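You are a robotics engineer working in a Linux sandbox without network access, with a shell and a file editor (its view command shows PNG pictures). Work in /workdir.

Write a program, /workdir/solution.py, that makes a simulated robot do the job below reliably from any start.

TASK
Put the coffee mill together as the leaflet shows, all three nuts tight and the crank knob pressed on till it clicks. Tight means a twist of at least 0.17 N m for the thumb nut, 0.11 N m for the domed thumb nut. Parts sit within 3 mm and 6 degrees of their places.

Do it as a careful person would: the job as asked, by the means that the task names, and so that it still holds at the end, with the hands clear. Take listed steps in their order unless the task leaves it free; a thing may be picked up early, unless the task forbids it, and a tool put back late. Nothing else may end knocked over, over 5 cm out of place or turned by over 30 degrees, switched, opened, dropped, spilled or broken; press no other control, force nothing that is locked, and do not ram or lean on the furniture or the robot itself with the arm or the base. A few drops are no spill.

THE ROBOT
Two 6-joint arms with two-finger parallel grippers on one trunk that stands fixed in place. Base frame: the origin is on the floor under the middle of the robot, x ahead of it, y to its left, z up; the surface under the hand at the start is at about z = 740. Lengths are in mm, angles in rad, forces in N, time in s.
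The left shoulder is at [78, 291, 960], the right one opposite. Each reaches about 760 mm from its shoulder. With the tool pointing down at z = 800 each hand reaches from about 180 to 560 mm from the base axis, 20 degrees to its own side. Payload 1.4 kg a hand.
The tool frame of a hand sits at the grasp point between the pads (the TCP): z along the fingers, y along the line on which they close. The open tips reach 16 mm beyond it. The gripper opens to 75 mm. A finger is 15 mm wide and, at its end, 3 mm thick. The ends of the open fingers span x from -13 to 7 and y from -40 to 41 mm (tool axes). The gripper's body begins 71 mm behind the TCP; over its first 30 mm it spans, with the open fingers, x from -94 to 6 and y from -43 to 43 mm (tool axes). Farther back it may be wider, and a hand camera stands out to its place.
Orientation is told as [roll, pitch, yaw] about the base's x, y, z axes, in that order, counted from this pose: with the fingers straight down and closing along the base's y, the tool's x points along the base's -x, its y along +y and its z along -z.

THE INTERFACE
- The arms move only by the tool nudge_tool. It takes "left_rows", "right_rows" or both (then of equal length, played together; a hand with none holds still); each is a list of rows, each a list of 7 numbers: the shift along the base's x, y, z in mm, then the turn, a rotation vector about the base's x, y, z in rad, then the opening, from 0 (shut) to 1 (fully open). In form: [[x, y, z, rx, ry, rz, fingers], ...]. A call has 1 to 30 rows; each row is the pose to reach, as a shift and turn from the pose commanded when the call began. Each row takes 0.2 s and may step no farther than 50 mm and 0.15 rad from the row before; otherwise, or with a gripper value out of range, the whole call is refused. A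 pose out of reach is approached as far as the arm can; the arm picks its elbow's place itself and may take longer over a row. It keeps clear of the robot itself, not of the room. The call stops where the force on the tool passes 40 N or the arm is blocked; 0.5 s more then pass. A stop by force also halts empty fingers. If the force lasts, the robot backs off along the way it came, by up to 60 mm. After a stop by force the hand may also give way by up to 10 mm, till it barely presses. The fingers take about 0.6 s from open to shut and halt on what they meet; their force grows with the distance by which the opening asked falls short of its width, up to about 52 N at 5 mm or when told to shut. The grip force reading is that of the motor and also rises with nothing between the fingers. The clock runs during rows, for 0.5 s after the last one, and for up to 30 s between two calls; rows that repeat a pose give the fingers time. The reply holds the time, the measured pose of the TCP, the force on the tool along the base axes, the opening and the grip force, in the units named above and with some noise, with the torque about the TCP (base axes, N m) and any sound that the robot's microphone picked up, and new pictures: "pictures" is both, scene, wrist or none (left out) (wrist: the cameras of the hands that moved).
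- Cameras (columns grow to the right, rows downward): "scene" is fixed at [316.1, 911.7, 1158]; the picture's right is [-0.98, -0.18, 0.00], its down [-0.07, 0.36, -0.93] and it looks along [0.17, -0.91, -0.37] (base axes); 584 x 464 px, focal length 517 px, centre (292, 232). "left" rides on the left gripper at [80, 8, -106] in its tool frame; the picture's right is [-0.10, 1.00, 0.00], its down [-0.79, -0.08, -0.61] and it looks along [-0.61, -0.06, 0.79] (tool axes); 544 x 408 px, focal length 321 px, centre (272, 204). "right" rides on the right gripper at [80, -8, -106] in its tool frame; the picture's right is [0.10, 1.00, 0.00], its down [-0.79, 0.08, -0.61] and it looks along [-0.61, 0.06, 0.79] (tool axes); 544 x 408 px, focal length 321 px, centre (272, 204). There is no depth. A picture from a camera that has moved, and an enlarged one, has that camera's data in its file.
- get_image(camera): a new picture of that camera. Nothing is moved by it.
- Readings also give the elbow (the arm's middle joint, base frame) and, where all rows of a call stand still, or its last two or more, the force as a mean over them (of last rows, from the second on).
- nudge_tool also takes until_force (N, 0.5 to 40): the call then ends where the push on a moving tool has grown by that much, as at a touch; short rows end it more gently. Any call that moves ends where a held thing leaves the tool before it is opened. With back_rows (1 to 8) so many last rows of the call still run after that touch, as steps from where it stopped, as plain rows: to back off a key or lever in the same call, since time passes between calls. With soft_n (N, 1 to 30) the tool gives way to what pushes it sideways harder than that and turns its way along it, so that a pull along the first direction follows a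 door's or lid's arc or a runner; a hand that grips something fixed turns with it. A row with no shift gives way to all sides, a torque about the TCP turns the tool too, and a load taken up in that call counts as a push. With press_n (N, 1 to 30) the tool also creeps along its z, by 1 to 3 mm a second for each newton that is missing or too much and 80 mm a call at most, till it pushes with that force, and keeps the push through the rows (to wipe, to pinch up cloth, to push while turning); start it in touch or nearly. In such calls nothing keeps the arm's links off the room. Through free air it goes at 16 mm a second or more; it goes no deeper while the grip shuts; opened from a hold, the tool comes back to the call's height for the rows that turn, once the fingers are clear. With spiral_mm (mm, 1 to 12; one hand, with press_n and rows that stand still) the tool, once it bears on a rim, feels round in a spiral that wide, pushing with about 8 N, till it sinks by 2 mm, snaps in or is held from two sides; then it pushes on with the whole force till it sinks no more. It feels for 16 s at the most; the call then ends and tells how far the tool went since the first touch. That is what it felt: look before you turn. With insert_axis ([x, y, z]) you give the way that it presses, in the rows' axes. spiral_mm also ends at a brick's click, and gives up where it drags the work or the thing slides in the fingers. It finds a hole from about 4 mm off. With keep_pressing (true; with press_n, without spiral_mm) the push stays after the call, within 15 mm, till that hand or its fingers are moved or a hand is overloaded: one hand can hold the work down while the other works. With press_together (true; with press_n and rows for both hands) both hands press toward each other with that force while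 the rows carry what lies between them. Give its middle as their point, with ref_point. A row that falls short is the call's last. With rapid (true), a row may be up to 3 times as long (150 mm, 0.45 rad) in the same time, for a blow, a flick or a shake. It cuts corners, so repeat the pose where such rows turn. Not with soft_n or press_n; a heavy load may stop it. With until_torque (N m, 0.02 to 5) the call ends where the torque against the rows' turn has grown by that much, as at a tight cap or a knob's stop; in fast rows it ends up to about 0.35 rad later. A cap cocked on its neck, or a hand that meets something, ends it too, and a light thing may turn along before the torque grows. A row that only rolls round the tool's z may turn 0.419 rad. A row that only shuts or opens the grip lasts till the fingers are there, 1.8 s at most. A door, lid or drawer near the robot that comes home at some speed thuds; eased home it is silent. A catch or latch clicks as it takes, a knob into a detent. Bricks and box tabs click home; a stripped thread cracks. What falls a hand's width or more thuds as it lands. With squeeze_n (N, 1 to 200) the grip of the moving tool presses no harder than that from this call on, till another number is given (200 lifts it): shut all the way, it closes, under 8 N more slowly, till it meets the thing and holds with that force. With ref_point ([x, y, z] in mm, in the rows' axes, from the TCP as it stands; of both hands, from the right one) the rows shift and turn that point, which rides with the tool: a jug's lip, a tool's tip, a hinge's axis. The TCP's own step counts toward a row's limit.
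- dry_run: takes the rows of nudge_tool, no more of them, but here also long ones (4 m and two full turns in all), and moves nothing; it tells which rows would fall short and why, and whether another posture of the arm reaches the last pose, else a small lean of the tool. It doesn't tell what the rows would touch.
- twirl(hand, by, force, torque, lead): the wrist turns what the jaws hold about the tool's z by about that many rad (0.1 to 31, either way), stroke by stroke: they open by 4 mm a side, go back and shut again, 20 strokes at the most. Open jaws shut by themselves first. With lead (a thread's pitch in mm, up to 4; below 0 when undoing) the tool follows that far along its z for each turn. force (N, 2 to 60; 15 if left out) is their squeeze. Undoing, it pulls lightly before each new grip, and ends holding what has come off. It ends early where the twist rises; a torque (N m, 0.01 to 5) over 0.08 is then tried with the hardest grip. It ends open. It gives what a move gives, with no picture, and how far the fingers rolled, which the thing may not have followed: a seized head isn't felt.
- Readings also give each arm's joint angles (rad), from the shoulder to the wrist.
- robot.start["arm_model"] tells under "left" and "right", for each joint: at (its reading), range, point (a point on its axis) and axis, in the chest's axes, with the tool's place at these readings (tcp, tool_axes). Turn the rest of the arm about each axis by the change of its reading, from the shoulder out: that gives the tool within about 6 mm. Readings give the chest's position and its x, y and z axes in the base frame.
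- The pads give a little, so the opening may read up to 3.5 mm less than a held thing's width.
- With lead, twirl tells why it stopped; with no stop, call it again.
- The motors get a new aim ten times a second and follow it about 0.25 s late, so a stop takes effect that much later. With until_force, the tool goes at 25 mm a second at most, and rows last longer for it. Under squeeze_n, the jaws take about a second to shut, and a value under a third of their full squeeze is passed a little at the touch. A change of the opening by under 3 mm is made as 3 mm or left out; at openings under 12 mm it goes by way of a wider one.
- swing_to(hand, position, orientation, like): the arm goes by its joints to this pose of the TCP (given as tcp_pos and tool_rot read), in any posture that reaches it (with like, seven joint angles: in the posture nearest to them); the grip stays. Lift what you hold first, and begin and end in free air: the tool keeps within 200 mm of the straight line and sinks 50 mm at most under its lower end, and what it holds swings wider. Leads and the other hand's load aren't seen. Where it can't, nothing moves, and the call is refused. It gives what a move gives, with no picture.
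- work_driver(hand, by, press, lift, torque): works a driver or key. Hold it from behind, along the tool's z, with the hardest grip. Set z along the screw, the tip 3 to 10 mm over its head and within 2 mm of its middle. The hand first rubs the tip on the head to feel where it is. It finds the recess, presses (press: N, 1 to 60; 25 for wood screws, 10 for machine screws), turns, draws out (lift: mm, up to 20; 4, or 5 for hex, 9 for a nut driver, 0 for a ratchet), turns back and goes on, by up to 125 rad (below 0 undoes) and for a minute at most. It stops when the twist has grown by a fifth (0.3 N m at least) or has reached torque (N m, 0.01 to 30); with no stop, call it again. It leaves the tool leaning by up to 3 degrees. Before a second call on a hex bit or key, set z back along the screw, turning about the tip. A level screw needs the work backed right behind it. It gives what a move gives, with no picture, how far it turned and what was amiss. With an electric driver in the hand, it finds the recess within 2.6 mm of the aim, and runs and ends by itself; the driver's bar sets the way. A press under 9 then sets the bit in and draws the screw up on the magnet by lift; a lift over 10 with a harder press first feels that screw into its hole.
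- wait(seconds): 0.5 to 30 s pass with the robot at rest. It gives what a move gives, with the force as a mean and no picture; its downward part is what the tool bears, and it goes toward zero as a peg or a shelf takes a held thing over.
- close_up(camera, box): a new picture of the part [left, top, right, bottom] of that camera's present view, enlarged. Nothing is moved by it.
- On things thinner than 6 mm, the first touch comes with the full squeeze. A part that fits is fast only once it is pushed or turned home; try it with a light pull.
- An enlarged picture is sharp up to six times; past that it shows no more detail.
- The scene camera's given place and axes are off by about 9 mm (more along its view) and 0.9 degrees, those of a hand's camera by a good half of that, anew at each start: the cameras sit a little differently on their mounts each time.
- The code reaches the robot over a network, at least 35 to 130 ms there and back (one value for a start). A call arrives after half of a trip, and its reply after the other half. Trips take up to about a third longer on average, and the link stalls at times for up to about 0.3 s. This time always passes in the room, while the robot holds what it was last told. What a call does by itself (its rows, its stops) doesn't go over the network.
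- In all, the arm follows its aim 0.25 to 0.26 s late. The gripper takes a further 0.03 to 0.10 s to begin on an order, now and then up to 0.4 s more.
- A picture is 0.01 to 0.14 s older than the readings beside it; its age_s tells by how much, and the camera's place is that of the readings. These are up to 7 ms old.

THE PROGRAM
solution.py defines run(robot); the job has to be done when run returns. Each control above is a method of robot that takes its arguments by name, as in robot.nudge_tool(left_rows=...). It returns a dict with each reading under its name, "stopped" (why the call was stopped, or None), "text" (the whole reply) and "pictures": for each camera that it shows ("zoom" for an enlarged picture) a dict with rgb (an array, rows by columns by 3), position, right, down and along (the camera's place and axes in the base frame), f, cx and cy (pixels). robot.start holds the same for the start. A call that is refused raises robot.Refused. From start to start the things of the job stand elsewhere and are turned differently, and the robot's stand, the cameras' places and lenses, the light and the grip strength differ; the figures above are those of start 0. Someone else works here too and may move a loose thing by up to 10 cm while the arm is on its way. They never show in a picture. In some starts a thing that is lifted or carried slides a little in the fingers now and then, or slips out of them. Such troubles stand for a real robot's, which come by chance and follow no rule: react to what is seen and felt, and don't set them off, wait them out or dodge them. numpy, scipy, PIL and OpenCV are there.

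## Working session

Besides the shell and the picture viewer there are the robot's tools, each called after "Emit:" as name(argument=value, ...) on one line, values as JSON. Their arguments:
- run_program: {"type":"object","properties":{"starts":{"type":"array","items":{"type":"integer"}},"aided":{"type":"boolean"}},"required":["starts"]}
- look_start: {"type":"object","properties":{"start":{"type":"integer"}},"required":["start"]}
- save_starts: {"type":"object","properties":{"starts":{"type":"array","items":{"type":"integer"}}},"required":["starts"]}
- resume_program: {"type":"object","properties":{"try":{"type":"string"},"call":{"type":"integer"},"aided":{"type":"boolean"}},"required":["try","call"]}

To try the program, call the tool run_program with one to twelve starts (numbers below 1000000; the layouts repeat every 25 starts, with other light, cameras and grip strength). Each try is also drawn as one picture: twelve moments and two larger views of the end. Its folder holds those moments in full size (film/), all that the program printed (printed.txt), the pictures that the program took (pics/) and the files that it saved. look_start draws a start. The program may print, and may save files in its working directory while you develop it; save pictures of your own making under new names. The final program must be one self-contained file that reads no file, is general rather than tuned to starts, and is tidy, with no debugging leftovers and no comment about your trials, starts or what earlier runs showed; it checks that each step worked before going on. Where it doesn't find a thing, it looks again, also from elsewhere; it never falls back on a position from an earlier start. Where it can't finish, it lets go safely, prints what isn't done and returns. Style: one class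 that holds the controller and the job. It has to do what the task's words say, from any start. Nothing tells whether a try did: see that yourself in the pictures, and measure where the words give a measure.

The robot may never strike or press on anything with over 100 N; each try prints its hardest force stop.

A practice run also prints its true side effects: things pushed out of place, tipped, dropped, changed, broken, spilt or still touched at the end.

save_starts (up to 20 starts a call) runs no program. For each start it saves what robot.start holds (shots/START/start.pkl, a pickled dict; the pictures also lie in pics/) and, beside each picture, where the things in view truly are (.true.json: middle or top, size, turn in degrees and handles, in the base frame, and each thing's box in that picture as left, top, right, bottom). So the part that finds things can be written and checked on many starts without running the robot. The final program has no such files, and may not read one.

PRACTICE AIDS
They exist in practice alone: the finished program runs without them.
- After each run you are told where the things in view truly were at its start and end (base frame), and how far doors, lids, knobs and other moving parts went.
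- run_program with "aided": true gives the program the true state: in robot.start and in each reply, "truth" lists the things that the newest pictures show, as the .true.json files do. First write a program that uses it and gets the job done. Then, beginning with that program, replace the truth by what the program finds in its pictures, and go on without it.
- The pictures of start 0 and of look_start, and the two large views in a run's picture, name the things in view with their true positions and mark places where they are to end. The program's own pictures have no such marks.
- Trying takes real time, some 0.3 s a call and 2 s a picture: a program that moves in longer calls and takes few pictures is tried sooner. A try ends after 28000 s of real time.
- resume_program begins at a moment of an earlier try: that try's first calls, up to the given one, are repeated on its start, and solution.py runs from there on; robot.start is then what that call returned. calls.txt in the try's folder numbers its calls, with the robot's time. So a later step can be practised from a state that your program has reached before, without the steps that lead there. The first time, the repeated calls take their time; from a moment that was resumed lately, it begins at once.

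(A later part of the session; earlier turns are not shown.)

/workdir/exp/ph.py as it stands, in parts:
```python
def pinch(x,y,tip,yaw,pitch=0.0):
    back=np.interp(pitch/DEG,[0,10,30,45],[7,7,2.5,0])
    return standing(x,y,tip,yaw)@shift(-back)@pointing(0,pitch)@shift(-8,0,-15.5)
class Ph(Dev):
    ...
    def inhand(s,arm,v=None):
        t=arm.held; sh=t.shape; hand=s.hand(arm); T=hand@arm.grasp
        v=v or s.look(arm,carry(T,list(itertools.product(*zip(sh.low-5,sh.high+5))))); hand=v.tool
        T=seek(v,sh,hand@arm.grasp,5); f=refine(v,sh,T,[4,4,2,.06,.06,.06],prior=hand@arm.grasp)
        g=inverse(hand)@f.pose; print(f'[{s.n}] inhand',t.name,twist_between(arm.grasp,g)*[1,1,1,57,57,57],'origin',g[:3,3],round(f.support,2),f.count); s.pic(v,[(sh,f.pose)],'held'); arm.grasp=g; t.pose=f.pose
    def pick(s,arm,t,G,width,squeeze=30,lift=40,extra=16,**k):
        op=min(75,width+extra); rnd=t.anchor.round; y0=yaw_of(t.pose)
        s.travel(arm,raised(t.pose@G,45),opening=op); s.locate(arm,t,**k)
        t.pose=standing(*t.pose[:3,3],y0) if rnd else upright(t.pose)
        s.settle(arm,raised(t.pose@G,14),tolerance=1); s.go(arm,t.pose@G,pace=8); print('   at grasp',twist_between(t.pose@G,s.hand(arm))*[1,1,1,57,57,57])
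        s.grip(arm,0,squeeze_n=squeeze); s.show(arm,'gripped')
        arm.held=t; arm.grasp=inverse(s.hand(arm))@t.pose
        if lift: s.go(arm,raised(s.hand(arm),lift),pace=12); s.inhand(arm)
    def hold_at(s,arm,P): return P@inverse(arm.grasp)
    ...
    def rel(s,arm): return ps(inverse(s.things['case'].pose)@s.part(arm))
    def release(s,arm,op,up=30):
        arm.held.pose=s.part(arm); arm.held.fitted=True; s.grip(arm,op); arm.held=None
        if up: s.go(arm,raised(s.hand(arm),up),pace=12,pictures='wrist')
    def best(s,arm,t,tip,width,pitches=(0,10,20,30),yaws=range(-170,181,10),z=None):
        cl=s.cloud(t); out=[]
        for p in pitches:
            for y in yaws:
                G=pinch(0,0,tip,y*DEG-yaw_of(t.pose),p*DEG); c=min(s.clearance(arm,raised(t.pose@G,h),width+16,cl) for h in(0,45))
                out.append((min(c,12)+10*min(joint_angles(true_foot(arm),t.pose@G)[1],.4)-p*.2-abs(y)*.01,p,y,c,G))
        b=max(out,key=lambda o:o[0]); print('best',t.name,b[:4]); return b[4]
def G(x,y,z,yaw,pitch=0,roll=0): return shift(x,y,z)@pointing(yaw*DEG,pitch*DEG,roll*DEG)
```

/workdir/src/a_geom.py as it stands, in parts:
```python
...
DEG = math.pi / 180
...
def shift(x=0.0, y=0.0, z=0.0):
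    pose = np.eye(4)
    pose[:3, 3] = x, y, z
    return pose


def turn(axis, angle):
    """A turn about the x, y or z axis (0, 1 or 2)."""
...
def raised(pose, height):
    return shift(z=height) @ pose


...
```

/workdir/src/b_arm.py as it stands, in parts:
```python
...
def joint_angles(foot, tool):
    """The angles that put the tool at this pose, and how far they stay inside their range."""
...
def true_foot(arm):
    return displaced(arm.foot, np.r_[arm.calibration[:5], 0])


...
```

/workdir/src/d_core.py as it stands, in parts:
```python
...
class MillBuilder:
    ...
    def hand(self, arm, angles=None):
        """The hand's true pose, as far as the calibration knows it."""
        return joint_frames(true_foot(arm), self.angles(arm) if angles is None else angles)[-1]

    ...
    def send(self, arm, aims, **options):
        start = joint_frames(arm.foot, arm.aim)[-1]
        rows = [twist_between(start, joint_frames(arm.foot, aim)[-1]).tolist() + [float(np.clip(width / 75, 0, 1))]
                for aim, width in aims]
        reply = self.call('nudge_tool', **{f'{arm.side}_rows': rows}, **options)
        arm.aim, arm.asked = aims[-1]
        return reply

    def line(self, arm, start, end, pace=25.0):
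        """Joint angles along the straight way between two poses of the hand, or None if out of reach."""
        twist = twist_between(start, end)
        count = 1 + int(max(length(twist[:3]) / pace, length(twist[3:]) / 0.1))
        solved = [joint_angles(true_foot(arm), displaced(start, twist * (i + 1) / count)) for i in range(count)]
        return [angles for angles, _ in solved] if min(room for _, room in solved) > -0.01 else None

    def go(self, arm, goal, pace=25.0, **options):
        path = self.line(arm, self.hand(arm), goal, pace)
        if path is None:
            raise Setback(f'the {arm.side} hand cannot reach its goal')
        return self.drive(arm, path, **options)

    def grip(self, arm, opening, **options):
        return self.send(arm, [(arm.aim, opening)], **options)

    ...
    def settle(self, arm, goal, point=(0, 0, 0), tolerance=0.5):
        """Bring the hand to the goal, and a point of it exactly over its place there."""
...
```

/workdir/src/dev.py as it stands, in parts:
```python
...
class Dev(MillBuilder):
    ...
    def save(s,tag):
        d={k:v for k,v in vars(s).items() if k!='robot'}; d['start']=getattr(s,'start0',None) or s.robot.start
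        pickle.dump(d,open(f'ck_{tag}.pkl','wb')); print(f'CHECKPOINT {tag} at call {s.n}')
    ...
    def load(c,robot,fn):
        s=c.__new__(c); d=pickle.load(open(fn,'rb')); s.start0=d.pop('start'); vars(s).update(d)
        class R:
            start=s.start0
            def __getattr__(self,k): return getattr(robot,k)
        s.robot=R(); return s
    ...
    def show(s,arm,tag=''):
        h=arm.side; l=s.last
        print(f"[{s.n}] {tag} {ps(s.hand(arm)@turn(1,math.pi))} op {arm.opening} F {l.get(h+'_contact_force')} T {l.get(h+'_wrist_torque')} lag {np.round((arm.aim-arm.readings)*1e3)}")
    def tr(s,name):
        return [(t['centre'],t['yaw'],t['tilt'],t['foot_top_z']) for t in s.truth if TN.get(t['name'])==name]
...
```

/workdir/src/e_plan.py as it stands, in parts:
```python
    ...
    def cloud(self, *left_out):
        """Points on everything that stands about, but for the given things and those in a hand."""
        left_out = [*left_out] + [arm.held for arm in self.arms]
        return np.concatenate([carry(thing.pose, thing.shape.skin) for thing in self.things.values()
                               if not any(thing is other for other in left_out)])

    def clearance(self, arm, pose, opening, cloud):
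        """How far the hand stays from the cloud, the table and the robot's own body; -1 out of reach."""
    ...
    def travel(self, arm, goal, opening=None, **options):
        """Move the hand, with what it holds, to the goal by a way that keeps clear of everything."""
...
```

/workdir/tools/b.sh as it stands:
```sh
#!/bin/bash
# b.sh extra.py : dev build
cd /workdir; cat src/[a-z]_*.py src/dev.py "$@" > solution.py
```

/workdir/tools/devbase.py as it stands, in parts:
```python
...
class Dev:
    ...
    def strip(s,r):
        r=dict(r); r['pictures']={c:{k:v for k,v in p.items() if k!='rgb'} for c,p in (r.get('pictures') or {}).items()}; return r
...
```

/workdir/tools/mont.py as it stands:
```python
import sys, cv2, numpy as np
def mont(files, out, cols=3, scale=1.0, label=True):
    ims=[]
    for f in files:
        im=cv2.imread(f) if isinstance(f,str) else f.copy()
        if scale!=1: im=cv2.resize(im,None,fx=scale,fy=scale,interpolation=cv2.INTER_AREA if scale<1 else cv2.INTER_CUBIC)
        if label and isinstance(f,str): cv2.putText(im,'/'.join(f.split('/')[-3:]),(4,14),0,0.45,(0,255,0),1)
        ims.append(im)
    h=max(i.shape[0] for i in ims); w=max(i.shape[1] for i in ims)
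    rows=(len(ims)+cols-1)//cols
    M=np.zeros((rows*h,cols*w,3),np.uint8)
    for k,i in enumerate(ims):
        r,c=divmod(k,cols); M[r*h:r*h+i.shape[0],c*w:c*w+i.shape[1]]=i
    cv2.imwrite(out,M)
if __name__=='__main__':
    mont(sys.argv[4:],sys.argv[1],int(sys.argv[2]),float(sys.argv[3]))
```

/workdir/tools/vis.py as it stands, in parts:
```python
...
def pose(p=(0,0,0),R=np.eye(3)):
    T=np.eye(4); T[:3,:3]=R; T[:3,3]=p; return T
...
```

Emit:
resume_program(try="015_start11", call=10, aided=true)

```text
start 11: the program ran to its end; ended at 62 s after 21 calls; force stops 0; side effects: none; picture: runs/016_start11/film.png
truly, at the start (base frame, mm): coffee mill case middle [429.0, 78.0, 794.0], turned -91.0 degrees; mill drawer middle [263.0, 79.0, 763.0], turned -1.0 degrees; grinding ring middle [322.0, -50.0, 752.0], turned -121.0 degrees; spindle middle [491.0, -157.0, 813.0], turned -70.0 degrees; hopper middle [521.0, 248.0, 760.0], turned 73.0 degrees; hopper lid middle [364.0, 225.0, 751.0], turned -142.0 degrees; bush middle [556.0, 23.0, 745.0], turned -17.0 degrees; setting wheel middle [371.0, -189.0, 744.0], turned 132.0 degrees; crank middle [253.0, 250.0, 750.0], turned -72.0 degrees; washer middle [443.0, -175.0, 774.0], turned -70.0 degrees; thumb nut middle [524.0, -42.0, 752.0], turned 131.0 degrees; thumb nut middle [256.0, -38.0, 752.0], turned -168.0 degrees; domed thumb nut middle [552.0, 91.0, 751.0], turned 29.0 degrees; crank knob middle [577.0, -96.0, 757.0], turned 59.0 degrees; bamboo peg middle [315.0, -255.0, 790.0], turned -90.0 degrees; bamboo peg middle [357.0, -255.0, 790.0], turned -90.0 degrees
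truly, at the end (base frame, mm): coffee mill case middle [429.0, 78.0, 794.0], turned -91.0 degrees; mill drawer middle [372.0, 79.0, 773.0], turned -91.0 degrees; grinding ring middle [322.0, -50.0, 752.0], turned -121.0 degrees; spindle middle [491.0, -157.0, 813.0], turned -70.0 degrees; hopper middle [521.0, 248.0, 760.0], turned 73.0 degrees; hopper lid middle [364.0, 225.0, 751.0], turned -142.0 degrees; bush middle [556.0, 23.0, 745.0], turned -17.0 degrees; setting wheel middle [371.0, -189.0, 744.0], turned 132.0 degrees; crank middle [253.0, 250.0, 750.0], turned -72.0 degrees; washer middle [443.0, -175.0, 774.0], turned -70.0 degrees; thumb nut middle [524.0, -42.0, 752.0], turned 131.0 degrees; thumb nut middle [256.0, -38.0, 752.0], turned -168.0 degrees; domed thumb nut middle [552.0, 91.0, 751.0], turned 29.0 degrees; crank knob middle [577.0, -96.0, 757.0], turned 59.0 degrees; bamboo peg middle [315.0, -299.0, 790.0], turned -90.0 degrees; bamboo peg middle [357.0, -299.0, 790.0], turned -90.0 degrees
0 9.5 [60.0, np.float64(11.69104703703694), np.float64(3.358865000000052), 0.0]
180 -1.0 [-1.0, -1.0, -1.0, -1.0]
[12] locate drawer (261.2,75.4,739.4 yaw -1.7 tilt -0.1,-0.2) moved [-0.76  0.88 -0.59] 0.8 883
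   at grasp [-2.09  0.68 -0.61  0.31  0.48 -0.08]
[17] gripped (259.3,39.1,788.2 yaw -1.8 tilt 0.4,-0.1) op 7.0 F [-0.9, -2.3, 2.4] T [0.19, 0.02, -0.02] lag [ 7. 16. 11. -8. -7. -9.]
[19] inhand drawer [-0.95  0.9   0.23 -0.23 -0.28 -0.  ] origin [-2.04 37.22 49.09] 0.68 868
[21] locate case (429.0,74.4,740.5 yaw -91.3 tilt 0.3,-0.4) moved [0.98 1.87 0.46] 0.76 96
[22] inhand drawer [ 0.17 -0.02  0.1  -0.79  0.58 -0.55] origin [-1.87 37.2  49.19] 0.68 865
(0.3,-130.8,12.2 yaw 0.1 tilt -0.1,0.5)
[29]  (335.3,77.1,800.9 yaw -92.0 tilt 1.5,-0.5) op 7.0 F [-5.7, 3.4, 1.0] T [-0.06, 0.02, 0.08] lag [ 6. 11. -5.  1. 12. -7.]
(1.3,-57.9,10.0 yaw -0.1 tilt -0.0,0.2) [([373.0, 79.0, 775.0], -91.0, 1, [750.0, 799.0])] [([429.0, 78.0, 794.0], -91.0, 0, [740.0, 848.0])]
[([372.0, 79.0, 773.0], -91.0, 0, [750.0, 796.0])] [([429.0, 78.0, 794.0], -91.0, 0, [740.0, 848.0])]
CHECKPOINT d0 at call 31
```

```bash
cd /workdir && cat >> exp/ph.py <<'E'
class Ph2(Ph):
    def bestplace(s,arm,P,width,hs=(0,30),rnd=True,left=()):
        cl=s.cloud(*left); out=[]
        for y in (range(0,360,10) if rnd is True else rnd):
            Q=P@turn(2,y*DEG); H=s.hold_at(arm,Q); c=min(s.clearance(arm,raised(H,h),width,cl) for h in hs)
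            room=min(joint_angles(true_foot(arm),raised(H,h))[1] for h in hs)
            out.append((min(c,8)+20*min(room,.4)-abs(joint_angles(true_foot(arm),H)[0][5])*1.0,y,c,room))
        b=max(out); print('bestplace',b); return b[1]*DEG
    def insert(s,arm,seat,entry,width,rnd=True,over=1.5,hover=12,pace=4):
        case=s.things['case']; t=arm.held
        y=s.bestplace(arm,case.pose@seat,width,(0,entry+hover),rnd); seat=seat@turn(2,y)
        at=lambda h: s.hold_at(arm,case.pose@raised(seat,h))
        s.travel(arm,at(entry+hover)); s.case(arm); s.inhand(arm)
        s.settle(arm,at(entry+3),point=arm.grasp[:3,3],tolerance=.35); print('   over',s.rel(arm))
        s.go(arm,at(-over),pace=pace,touching=True,pictures='wrist'); s.show(arm,'down'); print('   down',s.rel(arm),s.tr(t.name.strip('2')),s.tr('case'))
E
cat > exp/p3.py <<'E'
def run(robot):
    s=Ph2.load(robot,'/workdir/runs/016_start11/ck_d0.pkl'); L,R=s.arms; T=s.things; case=T['case']; d=T['drawer']
    # push drawer
    def pushpose(y): return case.pose@shift(0,y,26)@turn(0,15*DEG)@pinch(0,0,0,90*DEG*0)
    for yaw in (0,180):
      for lean in(0,15):
        H=case.pose@shift(0,-32-61.7-3,26)@turn(0,lean*DEG)@pinch(0,0,0,yaw*DEG); print(yaw,lean,s.clearance(L,H,0,s.cloud(d)))
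    s.travel(L,pushpose(-58-61.7-14),opening=0); s.go(L,pushpose(-32-61.7-2),pace=5,touching=True,pictures='wrist'); s.show(L); print(s.tr('drawer'),s.tr('case'))
    s.go(L,pushpose(-32-61.7-14)); d.pose=case.pose@shift(0,-32,9)
    ring=T['ring']; s.pick(L,ring,s.best(L,ring,14,44),44)
    s.insert(L,shift(z=74.5),14.5,54); s.release(L,54); print(s.tr('ring'))
    s.save('ring')
E
tools/b.sh exp/ph.py exp/p3.py
```

```text
(no output)
```

Emit:
resume_program(try="016_start11", call=31, aided=true)

```text
start 11: the program ran to its end; ended at 97 s after 24 calls; force stops 0; side effects: none; picture: runs/017_start11/film.png
truly, at the start (base frame, mm): coffee mill case middle [429.0, 78.0, 794.0], turned -91.0 degrees; mill drawer middle [263.0, 79.0, 763.0], turned -1.0 degrees; grinding ring middle [322.0, -50.0, 752.0], turned -121.0 degrees; spindle middle [491.0, -157.0, 813.0], turned -70.0 degrees; hopper middle [521.0, 248.0, 760.0], turned 73.0 degrees; hopper lid middle [364.0, 225.0, 751.0], turned -142.0 degrees; bush middle [556.0, 23.0, 745.0], turned -17.0 degrees; setting wheel middle [371.0, -189.0, 744.0], turned 132.0 degrees; crank middle [253.0, 250.0, 750.0], turned -72.0 degrees; washer middle [443.0, -175.0, 774.0], turned -70.0 degrees; thumb nut middle [524.0, -42.0, 752.0], turned 131.0 degrees; thumb nut middle [256.0, -38.0, 752.0], turned -168.0 degrees; domed thumb nut middle [552.0, 91.0, 751.0], turned 29.0 degrees; crank knob middle [577.0, -96.0, 757.0], turned 59.0 degrees; bamboo peg middle [315.0, -255.0, 790.0], turned -90.0 degrees; bamboo peg middle [357.0, -255.0, 790.0], turned -90.0 degrees
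truly, at the end (base frame, mm): coffee mill case middle [453.0, 80.0, 794.0], turned -87.0 degrees; mill drawer middle [409.0, 78.0, 773.0], turned -87.0 degrees; grinding ring middle [429.0, 82.0, 842.0], turned -49.0 degrees; spindle middle [491.0, -157.0, 813.0], turned -70.0 degrees; hopper middle [521.0, 248.0, 760.0], turned 73.0 degrees; hopper lid middle [364.0, 225.0, 751.0], turned -142.0 degrees; bush middle [556.0, 23.0, 745.0], turned -17.0 degrees; setting wheel middle [371.0, -189.0, 744.0], turned 132.0 degrees; crank middle [253.0, 250.0, 750.0], turned -72.0 degrees; washer middle [443.0, -175.0, 774.0], turned -70.0 degrees; thumb nut middle [524.0, -42.0, 752.0], turned 131.0 degrees; thumb nut middle [256.0, -38.0, 752.0], turned -168.0 degrees; domed thumb nut middle [552.0, 91.0, 751.0], turned 29.0 degrees; crank knob middle [577.0, -96.0, 757.0], turned 59.0 degrees; bamboo peg middle [315.0, -299.0, 790.0], turned -90.0 degrees; bamboo peg middle [357.0, -299.0, 790.0], turned -90.0 degrees
0 0 7.9966387407406785
0 15 19.85123667353855
180 0 -1.0
180 15 -1.0
[33]  (328.9,71.3,782.8 yaw -91.4 tilt -14.6,0.4) op 0.0 F [-4.9, 4.0, 1.4] T [-0.05, -0.09, 0.06] lag [ 13.  15.  -7.   7.  -7. -14.]
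[([397.0, 77.0, 773.0], -88.0, 0, [750.0, 796.0])] [([453.0, 80.0, 794.0], -87.0, 0, [740.0, 848.0])]
best ring (15.14165361516018, 0, -10, np.float64(16.44478431440349))
[36] locate ring (318.5,-55.0,740.5 yaw -121.5 tilt 0.1,-0.1) moved [-0.48  0.11  0.52] 0.93 494
   at grasp [ 1.31 -3.1   2.94 -0.28 -0.02  0.09]
[41] gripped (319.1,-56.0,768.7 yaw -9.8 tilt 0.3,0.2) op 43.5 F [-3.6, 2.5, 3.2] T [0.07, -0.06, 0.05] lag [  5.  14.   5.  -1.  -4. -10.]
[43] inhand ring [ 1.79 -0.85  0.75 -0.26 -0.11 -0.  ] origin [ 2.39  0.21 28.97] 0.96 608
bestplace (np.float64(6.232595780851337), 40, 0.0, 0.38649416123062075)
[45] locate case (429.6,73.7,741.5 yaw -90.3 tilt 0.1,-0.3) moved [ 0.53 -0.73  1.09] 0.32 311
[46] inhand ring [ 0.16  0.03 -0.18 -0.06  0.43 -0.  ] origin [ 2.55  0.24 28.8 ] 0.96 605
   over (-0.5,-1.4,93.9 yaw 39.8 tilt 0.6,0.4)
[53] down (429.0,74.1,858.4 yaw 61.5 tilt 0.3,0.8) op 43.5 F [4.8, -1.9, 8.7] T [0.15, -0.03, -0.04] lag [  3.  32.  44. -61.   9.   9.]
   down (1.6,-2.3,88.1 yaw 40.1 tilt -0.8,0.7) [([429.0, 82.0, 842.0], -49.0, 0, [830.0, 854.0])] [([453.0, 80.0, 794.0], -87.0, 0, [740.0, 848.0])]
[([429.0, 82.0, 842.0], -49.0, 0, [830.0, 854.0])]
CHECKPOINT ring at call 55
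```

View /workdir/runs/017_start11/film.png

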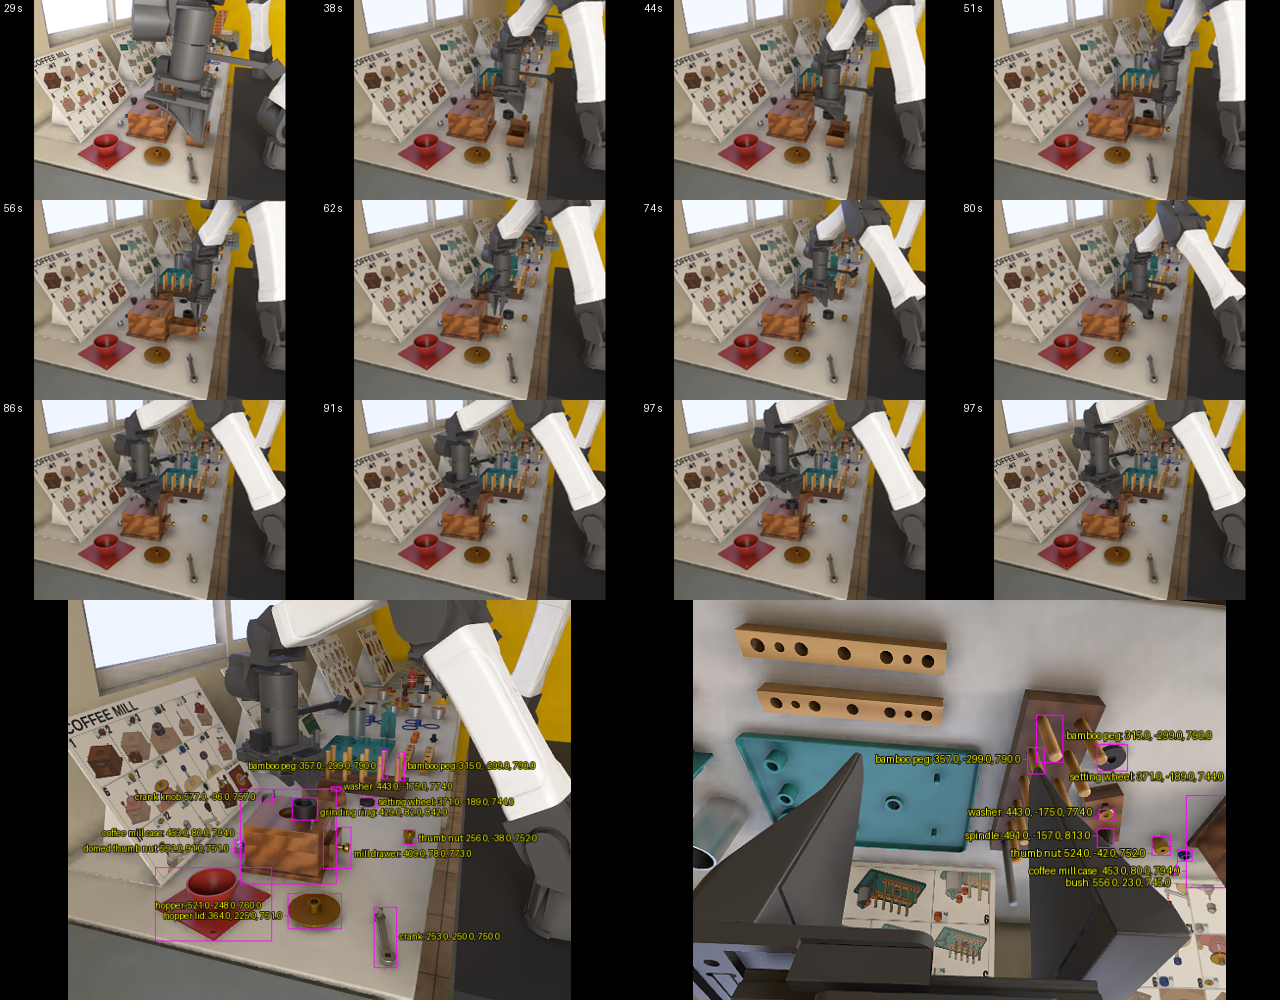

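```bash
cd /workdir && ls runs/017_start11/ runs/017_start11/pics runs/017_start11/film; cat runs/017_start11/calls.txt | tail -28 | cut -c1-200
```

```text
runs/017_start11/:
calls.txt
ck_ring.pkl
film
film.png
pics
printed.txt
solution.py
v036_12_ring.jpg
v043_13_held.jpg
v045_14_case.jpg
v046_15_held.jpg

runs/017_start11/film:
00_29s.png
01_38s.png
02_44s.png
03_51s.png
04_56s.png
05_62s.png
06_74s.png
07_80s.png
08_86s.png
09_91s.png
10_97s.png
11_97s.png

runs/017_start11/pics:
042_left.json
042_left.png
045_left.json
045_left.png
050_zoom.json
050_zoom.png
058_zoom.json
058_zoom.png
061_zoom.json
061_zoom.png
062_zoom.json
062_zoom.png
070_left.json
070_left.png
072_left.json
072_left.png
28 55.8 s close_up
29 59.1 s nudge_tool
30 60.7 s nudge_tool
31 62.0 s nudge_tool
32 64.0 s nudge_tool
33 66.6 s nudge_tool
34 67.5 s nudge_tool
35 74.0 s nudge_tool
36 74.1 s close_up
37 75.3 s nudge_tool
38 76.2 s nudge_tool
39 77.2 s nudge_tool
40 78.3 s nudge_tool
41 79.7 s nudge_tool
42 81.2 s nudge_tool
43 81.2 s close_up
44 85.7 s nudge_tool
45 85.8 s close_up
46 86.0 s close_up
47 87.0 s nudge_tool
48 88.0 s nudge_tool
49 88.9 s nudge_tool
50 90.0 s nudge_tool
51 91.0 s nudge_tool
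52 91.9 s nudge_tool
53 93.9 s nudge_tool
54 95.5 s nudge_tool
55 97.1 s nudge_tool
```

```bash
cd /workdir && python3 - <<'E'
import cv2,sys
sys.path.insert(0,'tools')
from mont import mont
r='runs/017_start11/'
a=[cv2.resize(cv2.imread(r+f'film/{n}.png')[170:350,170:410],(544,408),interpolation=cv2.INTER_CUBIC) for n in('05_62s','06_74s','11_97s')]
mont(a+[r+'pics/042_left.png',r+'pics/045_left.png',r+'v045_14_case.jpg'],'viz/m1.png',3,0.85)
E
```

```text
(no output)
```

View /workdir/viz/m1.png

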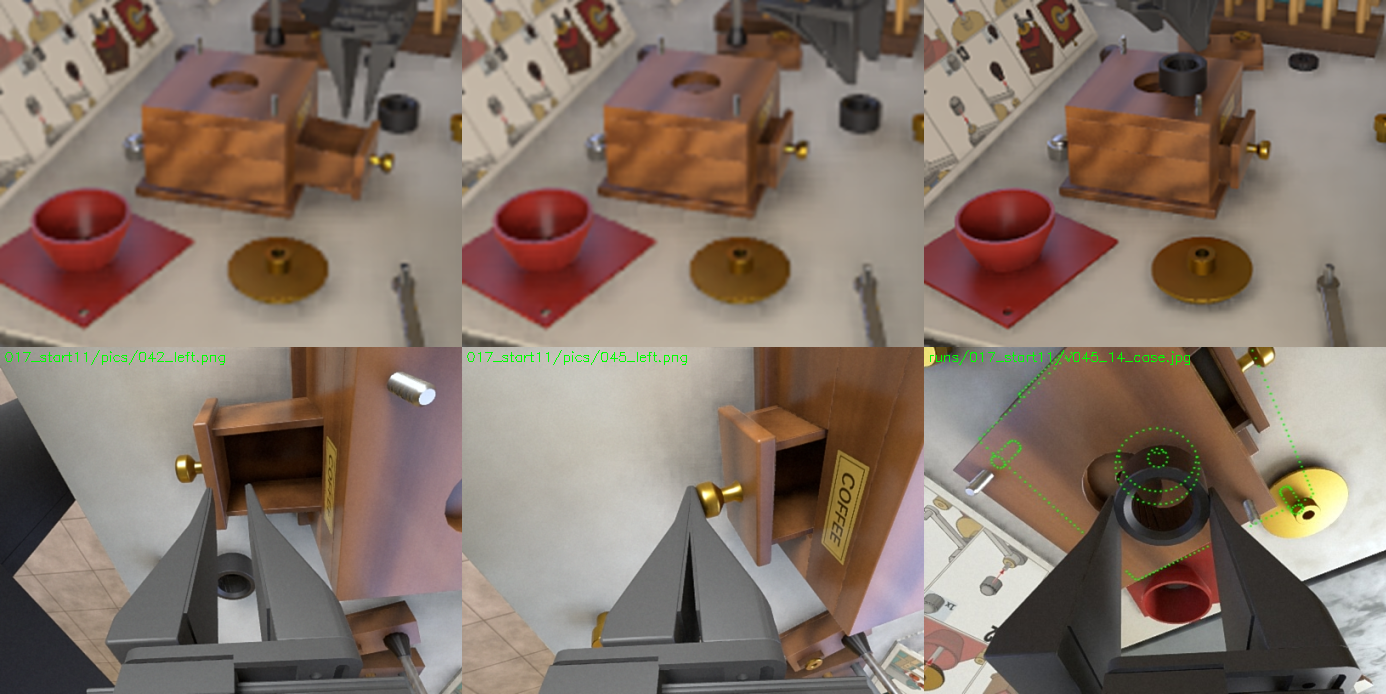

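```bash
cd /workdir && cat > exp/p3.py <<'E'
def run(robot):
    s=Ph2.load(robot,'/workdir/runs/016_start11/ck_d0.pkl'); L,R=s.arms; T=s.things; case=T['case']; d=T['drawer']
    def pushpose(y): return case.pose@shift(0,y,26)@pinch(0,0,0,0)
    s.travel(L,pushpose(-58-61.7-12),opening=0); s.settle(L,pushpose(-58-61.7-7),tolerance=1)
    for w in (20,35,50,60,68):
        s.grip(L,w,pictures='wrist'); s.show(L); print(w,s.tr('drawer'),s.tr('case'))
    s.grip(L,40); d.pose=case.pose@shift(0,-32,9); s.go(L,raised(s.hand(L),40))
    ring=T['ring']; s.pick(L,ring,s.best(L,ring,14,44),44)
    s.insert(L,shift(z=74.5),14.5,54); s.release(L,54); print(s.tr('ring'))
    s.save('ring')
E
tools/b.sh exp/ph.py exp/p3.py
```

```text
(no output)
```

Emit:
resume_program(try="016_start11", call=31, aided=true)

```text
start 11: the program ran to its end; ended at 106 s after 34 calls; force stops 0; side effects: none; picture: runs/018_start11/film.png
truly, at the start (base frame, mm): coffee mill case middle [429.0, 78.0, 794.0], turned -91.0 degrees; mill drawer middle [263.0, 79.0, 763.0], turned -1.0 degrees; grinding ring middle [322.0, -50.0, 752.0], turned -121.0 degrees; spindle middle [491.0, -157.0, 813.0], turned -70.0 degrees; hopper middle [521.0, 248.0, 760.0], turned 73.0 degrees; hopper lid middle [364.0, 225.0, 751.0], turned -142.0 degrees; bush middle [556.0, 23.0, 745.0], turned -17.0 degrees; setting wheel middle [371.0, -189.0, 744.0], turned 132.0 degrees; crank middle [253.0, 250.0, 750.0], turned -72.0 degrees; washer middle [443.0, -175.0, 774.0], turned -70.0 degrees; thumb nut middle [524.0, -42.0, 752.0], turned 131.0 degrees; thumb nut middle [256.0, -38.0, 752.0], turned -168.0 degrees; domed thumb nut middle [552.0, 91.0, 751.0], turned 29.0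 degrees; crank knob middle [577.0, -96.0, 757.0], turned 59.0 degrees; bamboo peg middle [315.0, -255.0, 790.0], turned -90.0 degrees; bamboo peg middle [357.0, -255.0, 790.0], turned -90.0 degrees
truly, at the end (base frame, mm): coffee mill case middle [457.0, 80.0, 794.0], turned -87.0 degrees; mill drawer middle [392.0, 78.0, 773.0], turned -89.0 degrees; grinding ring middle [423.0, 76.0, 842.0], turned 122.0 degrees; spindle middle [491.0, -157.0, 813.0], turned -70.0 degrees; hopper middle [521.0, 248.0, 760.0], turned 73.0 degrees; hopper lid middle [364.0, 225.0, 751.0], turned -142.0 degrees; bush middle [556.0, 23.0, 745.0], turned -17.0 degrees; setting wheel middle [371.0, -189.0, 744.0], turned 132.0 degrees; crank middle [253.0, 250.0, 750.0], turned -72.0 degrees; washer middle [443.0, -175.0, 774.0], turned -70.0 degrees; thumb nut middle [524.0, -42.0, 752.0], turned 131.0 degrees; thumb nut middle [256.0, -38.0, 752.0], turned -168.0 degrees; domed thumb nut middle [552.0, 91.0, 751.0], turned 29.0 degrees; crank knob middle [577.0, -96.0, 757.0], turned 59.0 degrees; bamboo peg middle [315.0, -299.0, 790.0], turned -90.0 degrees; bamboo peg middle [357.0, -299.0, 790.0], turned -90.0 degrees
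[36]  (297.4,77.5,783.7 yaw -91.3 tilt 1.4,-1.1) op 19.9 F [0.7, -2.3, 0.9] T [0.0, 0.04, -0.01] lag [ 10. -23.  12.  -8.  21. -11.]
20 [([374.0, 78.0, 773.0], -89.0, 3, [746.0, 799.0])] [([453.0, 80.0, 794.0], -87.0, 0, [740.0, 848.0])]
[37]  (294.3,78.4,783.9 yaw -91.3 tilt 2.2,-1.3) op 34.8 F [-1.5, -0.8, 0.1] T [-0.04, -0.03, -0.05] lag [ 10. -23.  12. -20.  30. -12.]
35 [([378.0, 78.0, 773.0], -89.0, 3, [747.0, 799.0])] [([454.0, 80.0, 794.0], -87.0, 0, [740.0, 848.0])]
[38]  (292.3,79.1,784.5 yaw -91.3 tilt 2.5,-1.4) op 49.6 F [0.8, -1.8, 1.5] T [-0.06, 0.07, -0.05] lag [ 12. -21.  11. -27.  33. -14.]
50 [([383.0, 78.0, 773.0], -90.0, 3, [747.0, 799.0])] [([457.0, 80.0, 794.0], -87.0, 0, [740.0, 848.0])]
[39]  (291.0,79.5,784.3 yaw -91.2 tilt 2.9,-1.6) op 59.3 F [-1.6, -1.9, 2.3] T [-0.1, -0.15, -0.1] lag [ 12. -23.  12. -32.  36. -16.]
60 [([387.0, 78.0, 773.0], -90.0, 3, [747.0, 799.0])] [([457.0, 80.0, 794.0], -87.0, 0, [740.0, 848.0])]
[40]  (290.2,79.6,784.7 yaw -91.2 tilt 3.1,-1.6) op 68.0 F [-0.5, -1.6, 2.4] T [-0.09, -0.18, -0.06] lag [ 13. -22.  12. -35.  38. -15.]
68 [([390.0, 79.0, 773.0], -89.0, 3, [747.0, 799.0])] [([457.0, 80.0, 794.0], -87.0, 0, [740.0, 848.0])]
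best ring (15.14165361516018, 0, -10, np.float64(16.44478431440349))
[44] locate ring (318.5,-54.9,740.4 yaw -121.6 tilt 0.1,-0.2) moved [-0.56  0.13  0.45] 0.88 494
   at grasp [-1.13  1.39  1.3   0.02 -0.05  0.13]
[51] gripped (318.8,-54.6,770.8 yaw -10.0 tilt -0.3,0.1) op 43.5 F [-1.4, 1.6, 3.5] T [0.01, -0.03, -0.01] lag [-4. 21.  4. -0.  7. -8.]
[53] inhand ring [ 1.32  0.38  0.15 -0.07 -0.17  0.  ] origin [ 1.77  0.07 30.49] 0.97 602
bestplace (np.float64(6.629177353804645), 210, np.float64(0.4132531168816058), 0.39136986658645523)
[55] locate case (421.5,73.4,747.0 yaw -88.4 tilt 0.4,-0.4) moved [-7.57 -1.01  6.59] 0.31 333
[56] inhand ring [ 0.12 -0.04 -0.13  0.09  0.38 -0.  ] origin [ 1.89  0.02 30.35] 0.97 597
   over (1.1,1.5,93.2 yaw -149.8 tilt 0.0,-0.5)
[63] down (422.5,69.7,860.8 yaw -126.7 tilt 0.0,0.4) op 43.3 F [3.2, -4.4, 6.2] T [0.1, 0.19, 0.01] lag [  9.  32.  28. -26. -12. -14.]
   down (1.9,1.6,83.4 yaw -149.8 tilt -0.4,-0.7) [([423.0, 76.0, 842.0], 122.0, 0, [830.0, 854.0])] [([457.0, 80.0, 794.0], -87.0, 0, [740.0, 848.0])]
[([423.0, 76.0, 842.0], 122.0, 0, [830.0, 854.0])]
CHECKPOINT ring at call 65
```

```bash
cd /workdir && ls runs/018_start11/film runs/016_start11/film; python3 - <<'E'
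import cv2,sys,glob
sys.path.insert(0,'tools')
from mont import mont
a=[]
for f in sorted(glob.glob('runs/016_start11/film/*'))[-4:]+sorted(glob.glob('runs/018_start11/film/*'))[2:7]:
    im=cv2.resize(cv2.imread(f)[170:350,170:410],(480,360),interpolation=cv2.INTER_CUBIC); cv2.putText(im,f[5:],(5,15),0,.5,(0,255,0)); cv2.line(im,(150,0),(150,360),(0,255,255)); a.append(im)
mont(a,'viz/m1.png',3,0.85)
E
```

```text
runs/016_start11/film:
00_0s.png
01_8s.png
02_16s.png
03_23s.png
04_29s.png
05_38s.png
06_38s.png
07_44s.png
08_51s.png
09_56s.png
10_62s.png
11_62s.png

runs/018_start11/film:
00_61s.png
01_66s.png
02_66s.png
03_71s.png
04_80s.png
05_80s.png
06_85s.png
07_85s.png
08_95s.png
09_101s.png
10_101s.png
11_106s.png
```

View /workdir/viz/m1.png

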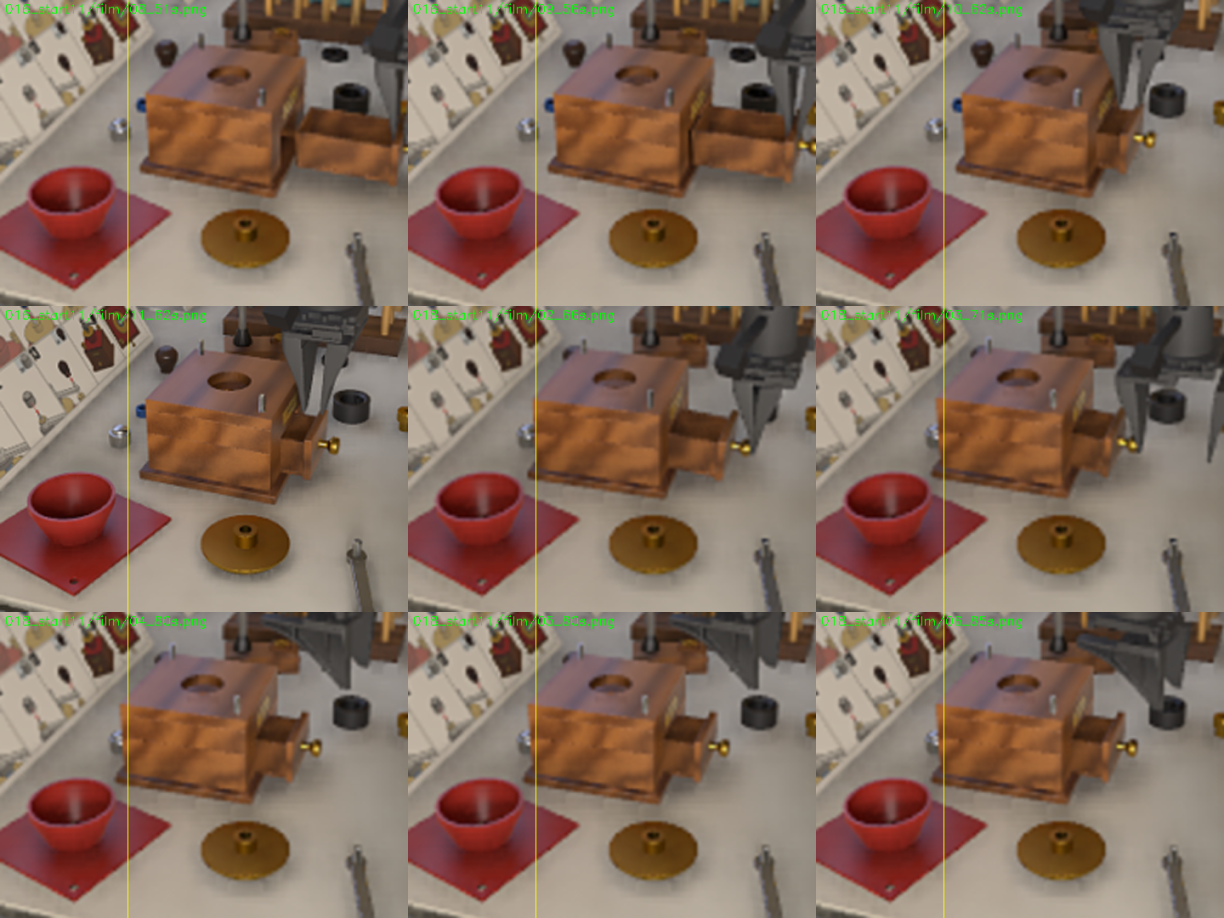

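```bash
cd /workdir && ls runs/016_start11/pics runs/018_start11/pics; for f in runs/016_start11/pics/*left.json runs/017_start11/pics/042_left.json runs/018_start11/pics/*left.json; do echo $f; cat $f | head -c 300; echo; done; diff <(head -32 runs/016_start11/calls.txt) <(head -32 runs/017_start11/calls.txt); diff <(head -11 runs/015_start11/calls.txt) <(head -11 runs/016_start11/calls.txt); head -5 runs/016_start11/calls.txt
```

```text
runs/016_start11/pics:
018_zoom.json
018_zoom.png
026_zoom.json
026_zoom.png
029_zoom.json
029_zoom.png
030_zoom.json
030_zoom.png
037_zoom.json
037_zoom.png
038_left.json
038_left.png
040_left.json
040_left.png

runs/018_start11/pics:
043_left.json
043_left.png
049_left.json
049_left.png
050_left.json
050_left.png
051_left.json
051_left.png
052_left.json
052_left.png
053_left.json
053_left.png
059_zoom.json
059_zoom.png
069_zoom.json
069_zoom.png
072_zoom.json
072_zoom.png
073_zoom.json
073_zoom.png
081_left.json
081_left.png
083_left.json
083_left.png
runs/016_start11/pics/038_left.json
{"position": [356.1, 163.9, 909.9], "right": [0.9893, -0.1334, -0.0589], "down": [-0.0711, -0.7942, 0.6035], "along": [-0.1273, -0.5928, -0.7952], "f": 321.1, "cx": 272.0, "cy": 204.0, "age_s": 0.04}
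runs/016_start11/pics/040_left.json
{"position": [357.7, 163.6, 935.9], "right": [0.9888, -0.1376, -0.0569], "down": [-0.0758, -0.7941, 0.603], "along": [-0.1281, -0.592, -0.7957], "f": 321.1, "cx": 272.0, "cy": 204.0, "age_s": 0.024}
runs/017_start11/pics/042_left.json
{"position": [356.9, 163.0, 935.8], "right": [0.9892, -0.138, -0.0504], "down": [-0.0797, -0.7917, 0.6057], "along": [-0.1234, -0.595, -0.7941], "f": 321.1, "cx": 272.0, "cy": 204.0, "age_s": 0.024}
runs/018_start11/pics/043_left.json
{"position": [356.9, 163.0, 935.8], "right": [0.9892, -0.138, -0.0504], "down": [-0.0797, -0.7917, 0.6057], "along": [-0.1234, -0.595, -0.7941], "f": 321.1, "cx": 272.0, "cy": 204.0, "age_s": 0.024}
runs/018_start11/pics/049_left.json
{"position": [316.8, 162.4, 893.7], "right": [0.9905, -0.1232, -0.0605], "down": [-0.0636, -0.803, 0.5927], "along": [-0.1216, -0.5832, -0.8031], "f": 321.1, "cx": 272.0, "cy": 204.0, "age_s": 0.056}
runs/018_start11/pics/050_left.json
{"position": [315.4, 162.7, 894.2], "right": [0.9898, -0.1217, -0.0739], "down": [-0.0549, -0.8049, 0.5908], "along": [-0.1314, -0.5807, -0.8034], "f": 321.1, "cx": 272.0, "cy": 204.0, "age_s": 0.046}
runs/018_start11/pics/051_left.json
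{"position": [313.8, 163.2, 894.7], "right": [0.9893, -0.1206, -0.0817], "down": [-0.0498, -0.8071, 0.5883], "along": [-0.1369, -0.5779, -0.8046], "f": 321.1, "cx": 272.0, "cy": 204.0, "age_s": 0.025}
runs/018_start11/pics/052_left.json
{"position": [313.3, 163.3, 894.8], "right": [0.9891, -0.1197, -0.0867], "down": [-0.0461, -0.8075, 0.588], "along": [-0.1403, -0.5775, -0.8042], "f": 321.1, "cx": 272.0, "cy": 204.0, "age_s": 0.048}
runs/018_start11/pics/053_left.json
{"position": [312.6, 163.4, 895.1], "right": [0.9888, -0.1194, -0.0895], "down": [-0.0446, -0.8084, 0.5869], "along": [-0.1424, -0.5764, -0.8046], "f": 321.1, "cx": 272.0, "cy": 204.0, "age_s": 0.037}
runs/018_start11/pics/081_left.json
{"position": [482.8, 139.4, 965.5], "right": [0.738, -0.6745, -0.0241], "down": [-0.5117, -0.5824, 0.6316], "along": [-0.4401, -0.4537, -0.7749], "f": 321.1, "cx": 272.0, "cy": 204.0, "age_s": 0.026}
runs/018_start11/pics/083_left.json
{"position": [484.2, 138.8, 996.7], "right": [0.7352, -0.6779, 0.0033], "down": [-0.5279, -0.5695, 0.6301], "along": [-0.4252, -0.465, -0.7765], "f": 321.1, "cx": 272.0, "cy": 204.0, "age_s": 0.026}
31a32
> 32 64.0 s nudge_tool
10a11
> 11 38.5 s nudge_tool
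1 3.7 s nudge_tool
2 4.8 s nudge_tool
3 7.8 s nudge_tool
4 10.3 s nudge_tool
5 16.0 s nudge_tool
```

```bash
cd /workdir
cat > exp/p4.py <<'E'
def run(robot):
    s=Ph2.load(robot,'/workdir/runs/015_start11/ck_cal.pkl'); L,R=s.arms; T=s.things
    rng=np.random.default_rng(0); log=[]
    for P in (G(400,120,900,-20),G(330,60,880,40),G(450,200,930,-60,10)):
        s.go(L,P)
        for j in range(6):
            seq=[40,2,2,2,2,4,4,4,8,-20,-4,-4,-4,-4,-2,-2,-2,-2,-4,-8] if j>=3 else [25,1,1,1,1,2,2,2,4,-25,-5,-5,-5,-2,-1,-1,-1,-1,-2,-4]
            out=[]
            for d in seq:
                q0=L.readings.copy(); aim=L.aim.copy(); aim[j]+=d*1e-3; s.send(L,[(aim,L.asked)]); out.append((d,round((L.readings-q0)[j]*1e3,1),round((L.aim-L.readings)[j]*1e3,1),np.abs(np.delete(L.readings-q0,j)).max().round(4)*1e3))
            print('joint',j+1,' '.join(f'{a}>{b}({c})' for a,b,c,_ in out),'| cross',max(o[3] for o in out))
        L.lost=True
E
tools/b.sh exp/ph.py exp/p4.py
```

```text
(no output)
```

Emit:
resume_program(try="015_start11", call=10, aided=true)

```text
start 11: the program ran to its end; ended at 317 s after 363 calls; force stops 0; side effects: none; picture: runs/019_start11/film.png
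truly, at the start (base frame, mm): coffee mill case middle [429.0, 78.0, 794.0], turned -91.0 degrees; mill drawer middle [263.0, 79.0, 763.0], turned -1.0 degrees; grinding ring middle [322.0, -50.0, 752.0], turned -121.0 degrees; spindle middle [491.0, -157.0, 813.0], turned -70.0 degrees; hopper middle [521.0, 248.0, 760.0], turned 73.0 degrees; hopper lid middle [364.0, 225.0, 751.0], turned -142.0 degrees; bush middle [556.0, 23.0, 745.0], turned -17.0 degrees; setting wheel middle [371.0, -189.0, 744.0], turned 132.0 degrees; crank middle [253.0, 250.0, 750.0], turned -72.0 degrees; washer middle [443.0, -175.0, 774.0], turned -70.0 degrees; thumb nut middle [524.0, -42.0, 752.0], turned 131.0 degrees; thumb nut middle [256.0, -38.0, 752.0], turned -168.0 degrees; domed thumb nut middle [552.0, 91.0, 751.0], turned 29.0 degrees; crank knob middle [577.0, -96.0, 757.0], turned 59.0 degrees; bamboo peg middle [315.0, -255.0, 790.0], turned -90.0 degrees; bamboo peg middle [357.0, -255.0, 790.0], turned -90.0 degrees
truly, at the end (base frame, mm): coffee mill case middle [429.0, 78.0, 794.0], turned -91.0 degrees; mill drawer middle [263.0, 79.0, 763.0], turned -1.0 degrees; grinding ring middle [322.0, -50.0, 752.0], turned -121.0 degrees; spindle middle [491.0, -157.0, 813.0], turned -70.0 degrees; hopper middle [521.0, 248.0, 760.0], turned 73.0 degrees; hopper lid middle [364.0, 225.0, 751.0], turned -142.0 degrees; bush middle [556.0, 23.0, 745.0], turned -17.0 degrees; setting wheel middle [371.0, -189.0, 744.0], turned 132.0 degrees; crank middle [253.0, 250.0, 750.0], turned -72.0 degrees; washer middle [443.0, -175.0, 774.0], turned -70.0 degrees; thumb nut middle [524.0, -42.0, 752.0], turned 131.0 degrees; thumb nut middle [256.0, -38.0, 752.0], turned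 -168.0 degrees; domed thumb nut middle [552.0, 91.0, 751.0], turned 29.0 degrees; crank knob middle [577.0, -96.0, 757.0], turned 59.0 degrees; bamboo peg middle [315.0, -299.0, 790.0], turned -90.0 degrees; bamboo peg middle [357.0, -299.0, 790.0], turned -90.0 degrees
1(23.3) -20>-1.6(4.9) -4>0.1(0.8) -4>-0.2(-3.0) -4>-7.3(0.3) -4>-6.8(3.1) -2>0.2(0.9) -2>0.3(-1.4) -2>-1.9(-1.5) -2>-2.8(-0.6) -4>0.5(-5.1) -8>-11.9(-1.2) | cross 5.8
joint 5 40>21.7(11.8) 2>4.2(9.5) 2>0.0(11.5) 2>6.7(6.8) 2>1.0(7.8) 4>-0.5(12.4) 4>10.7(5.7) 4>-0.3(9.9) 8>11.7(6.3) -20>-1.9(-11.8) -4>-0.0(-15.8) -4>-5.6(-14.2) -4>-1.9(-16.2) -4>-6.3(-13.9) -2>-1.0(-15.0) -2>0.0(-17.0) -2>-11.4(-7.6) -2>1.9(-11.5) -4>-1.9(-13.6) -8>-10.7(-10.9) | cross 4.3
joint 6 40>25.7(1.6) 2>3.6(0.0) 2>5.5(-3.5) 2>1.7(-3.2) 2>0.0(-1.2) 4>0.0(2.8) 4>13.2(-6.5) 4>0.6(-3.1) 8>9.9(-4.9) -20>-0.5(-24.4) -4>-5.5(-22.9) -4>-1.3(-25.6) -4>-0.8(-28.8) -4>-4.0(-28.8) -2>0.4(-31.1) -2>-8.6(-24.5) -2>-1.8(-24.7) -2>0.0(-26.7) -4>-3.0(-27.7) -8>-8.2(-27.5) | cross 2.5
joint 1 25>27.9(2.6) 1>0.1(3.4) 1>0.5(4.0) 1>1.6(3.4) 1>0.2(4.2) 2>0.5(5.7) 2>2.6(5.1) 2>1.6(5.5) 4>3.4(6.0) -25>-8.6(-10.4) -5>-6.3(-9.1) -5>-3.3(-10.8) -5>-6.5(-9.3) -2>-0.2(-11.1) -1>-1.8(-10.3) -1>-1.6(-9.7) -1>-3.0(-7.6) -1>-0.4(-8.3) -2>-3.4(-6.9) -4>-2.0(-8.9) | cross 10.8
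joint 2 25>25.7(12.7) 1>2.7(11.0) 1>0.1(11.9) 1>-1.1(14.0) 1>0.0(15.0) 2>0.1(16.9) 2>1.5(17.4) 2>-0.3(19.6) 4>2.4(21.3) -25>-0.1(-3.6) -5>-0.9(-7.8) -5>0.1(-12.8) -5>0.8(-18.7) -2>-1.6(-19.0) -1>0.4(-20.4) -1>-0.0(-21.4) -1>-1.4(-21.0) -1>0.5(-22.5) -2>-0.6(-23.9) -4>0.5(-28.4) | cross 6.3
joint 3 25>12.6(19.1) 1>1.4(18.7) 1>10.3(9.4) 1>-0.3(10.7) 1>0.3(11.4) 2>-1.6(15.0) 2>0.0(17.0) 2>3.1(16.0) 4>6.5(13.5) -25>-7.7(-3.9) -5>-1.5(-7.4) -5>-1.8(-10.6) -5>-14.4(-1.1) -2>2.4(-5.6) -1>0.5(-7.1) -1>-2.8(-5.3) -1>-0.5(-5.8) -1>-5.7(-1.0) -2>0.2(-3.2) -4>-3.9(-3.3) | cross 5.2
joint 4 40>21.9(5.2) 2>8.2(-0.9) 2>5.9(-4.8) 2>0.6(-3.4) 2>-2.0(0.6) 4>7.3(-2.7) 4>2.1(-0.8) 4>3.6(-0.4) 8>9.1(-1.5) -20>0.8(-22.2) -4>-3.1(-23.1) -4>-2.7(-24.4) -4>0.6(-29.1) -4>-13.3(-19.8) -2>0.9(-22.7) -2>0.0(-24.7) -2>0.6(-27.3) -2>-6.3(-23.0) -4>-1.1(-25.9) -8>-9.1(-24.8) | cross 4.8999999999999995
joint 5 40>21.1(13.4) 2>5.7(9.6) 2>-0.1(11.7) 2>0.1(13.7) 2>7.7(8.0) 4>1.4(10.6) 4>6.4(8.2) 4>3.6(8.6) 8>7.0(9.6) -20>-1.4(-9.0) -4>0.1(-13.1) -4>-2.2(-14.9) -4>-7.7(-11.2) -4>-1.4(-13.8) -2>-4.4(-11.4) -2>-1.3(-12.1) -2>0.0(-14.1) -2>-7.2(-8.9) -4>0.1(-13.0) -8>-7.8(-13.1) | cross 3.3
joint 6 40>27.8(20.6) 2>3.5(19.1) 2>1.6(19.5) 2>1.2(20.3) 2>1.0(21.3) 4>1.2(24.1) 4>9.3(18.8) 4>3.2(19.6) 8>10.0(17.6) -20>0.0(-2.4) -4>-7.3(0.9) -4>0.0(-3.1) -4>-6.1(-1.0) -4>-2.6(-2.4) -2>-0.5(-3.9) -2>-4.2(-1.7) -2>-2.7(-0.9) -2>0.0(-2.9) -4>-5.5(-1.4) -8>-4.2(-5.3) | cross 5.1000000000000005
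```

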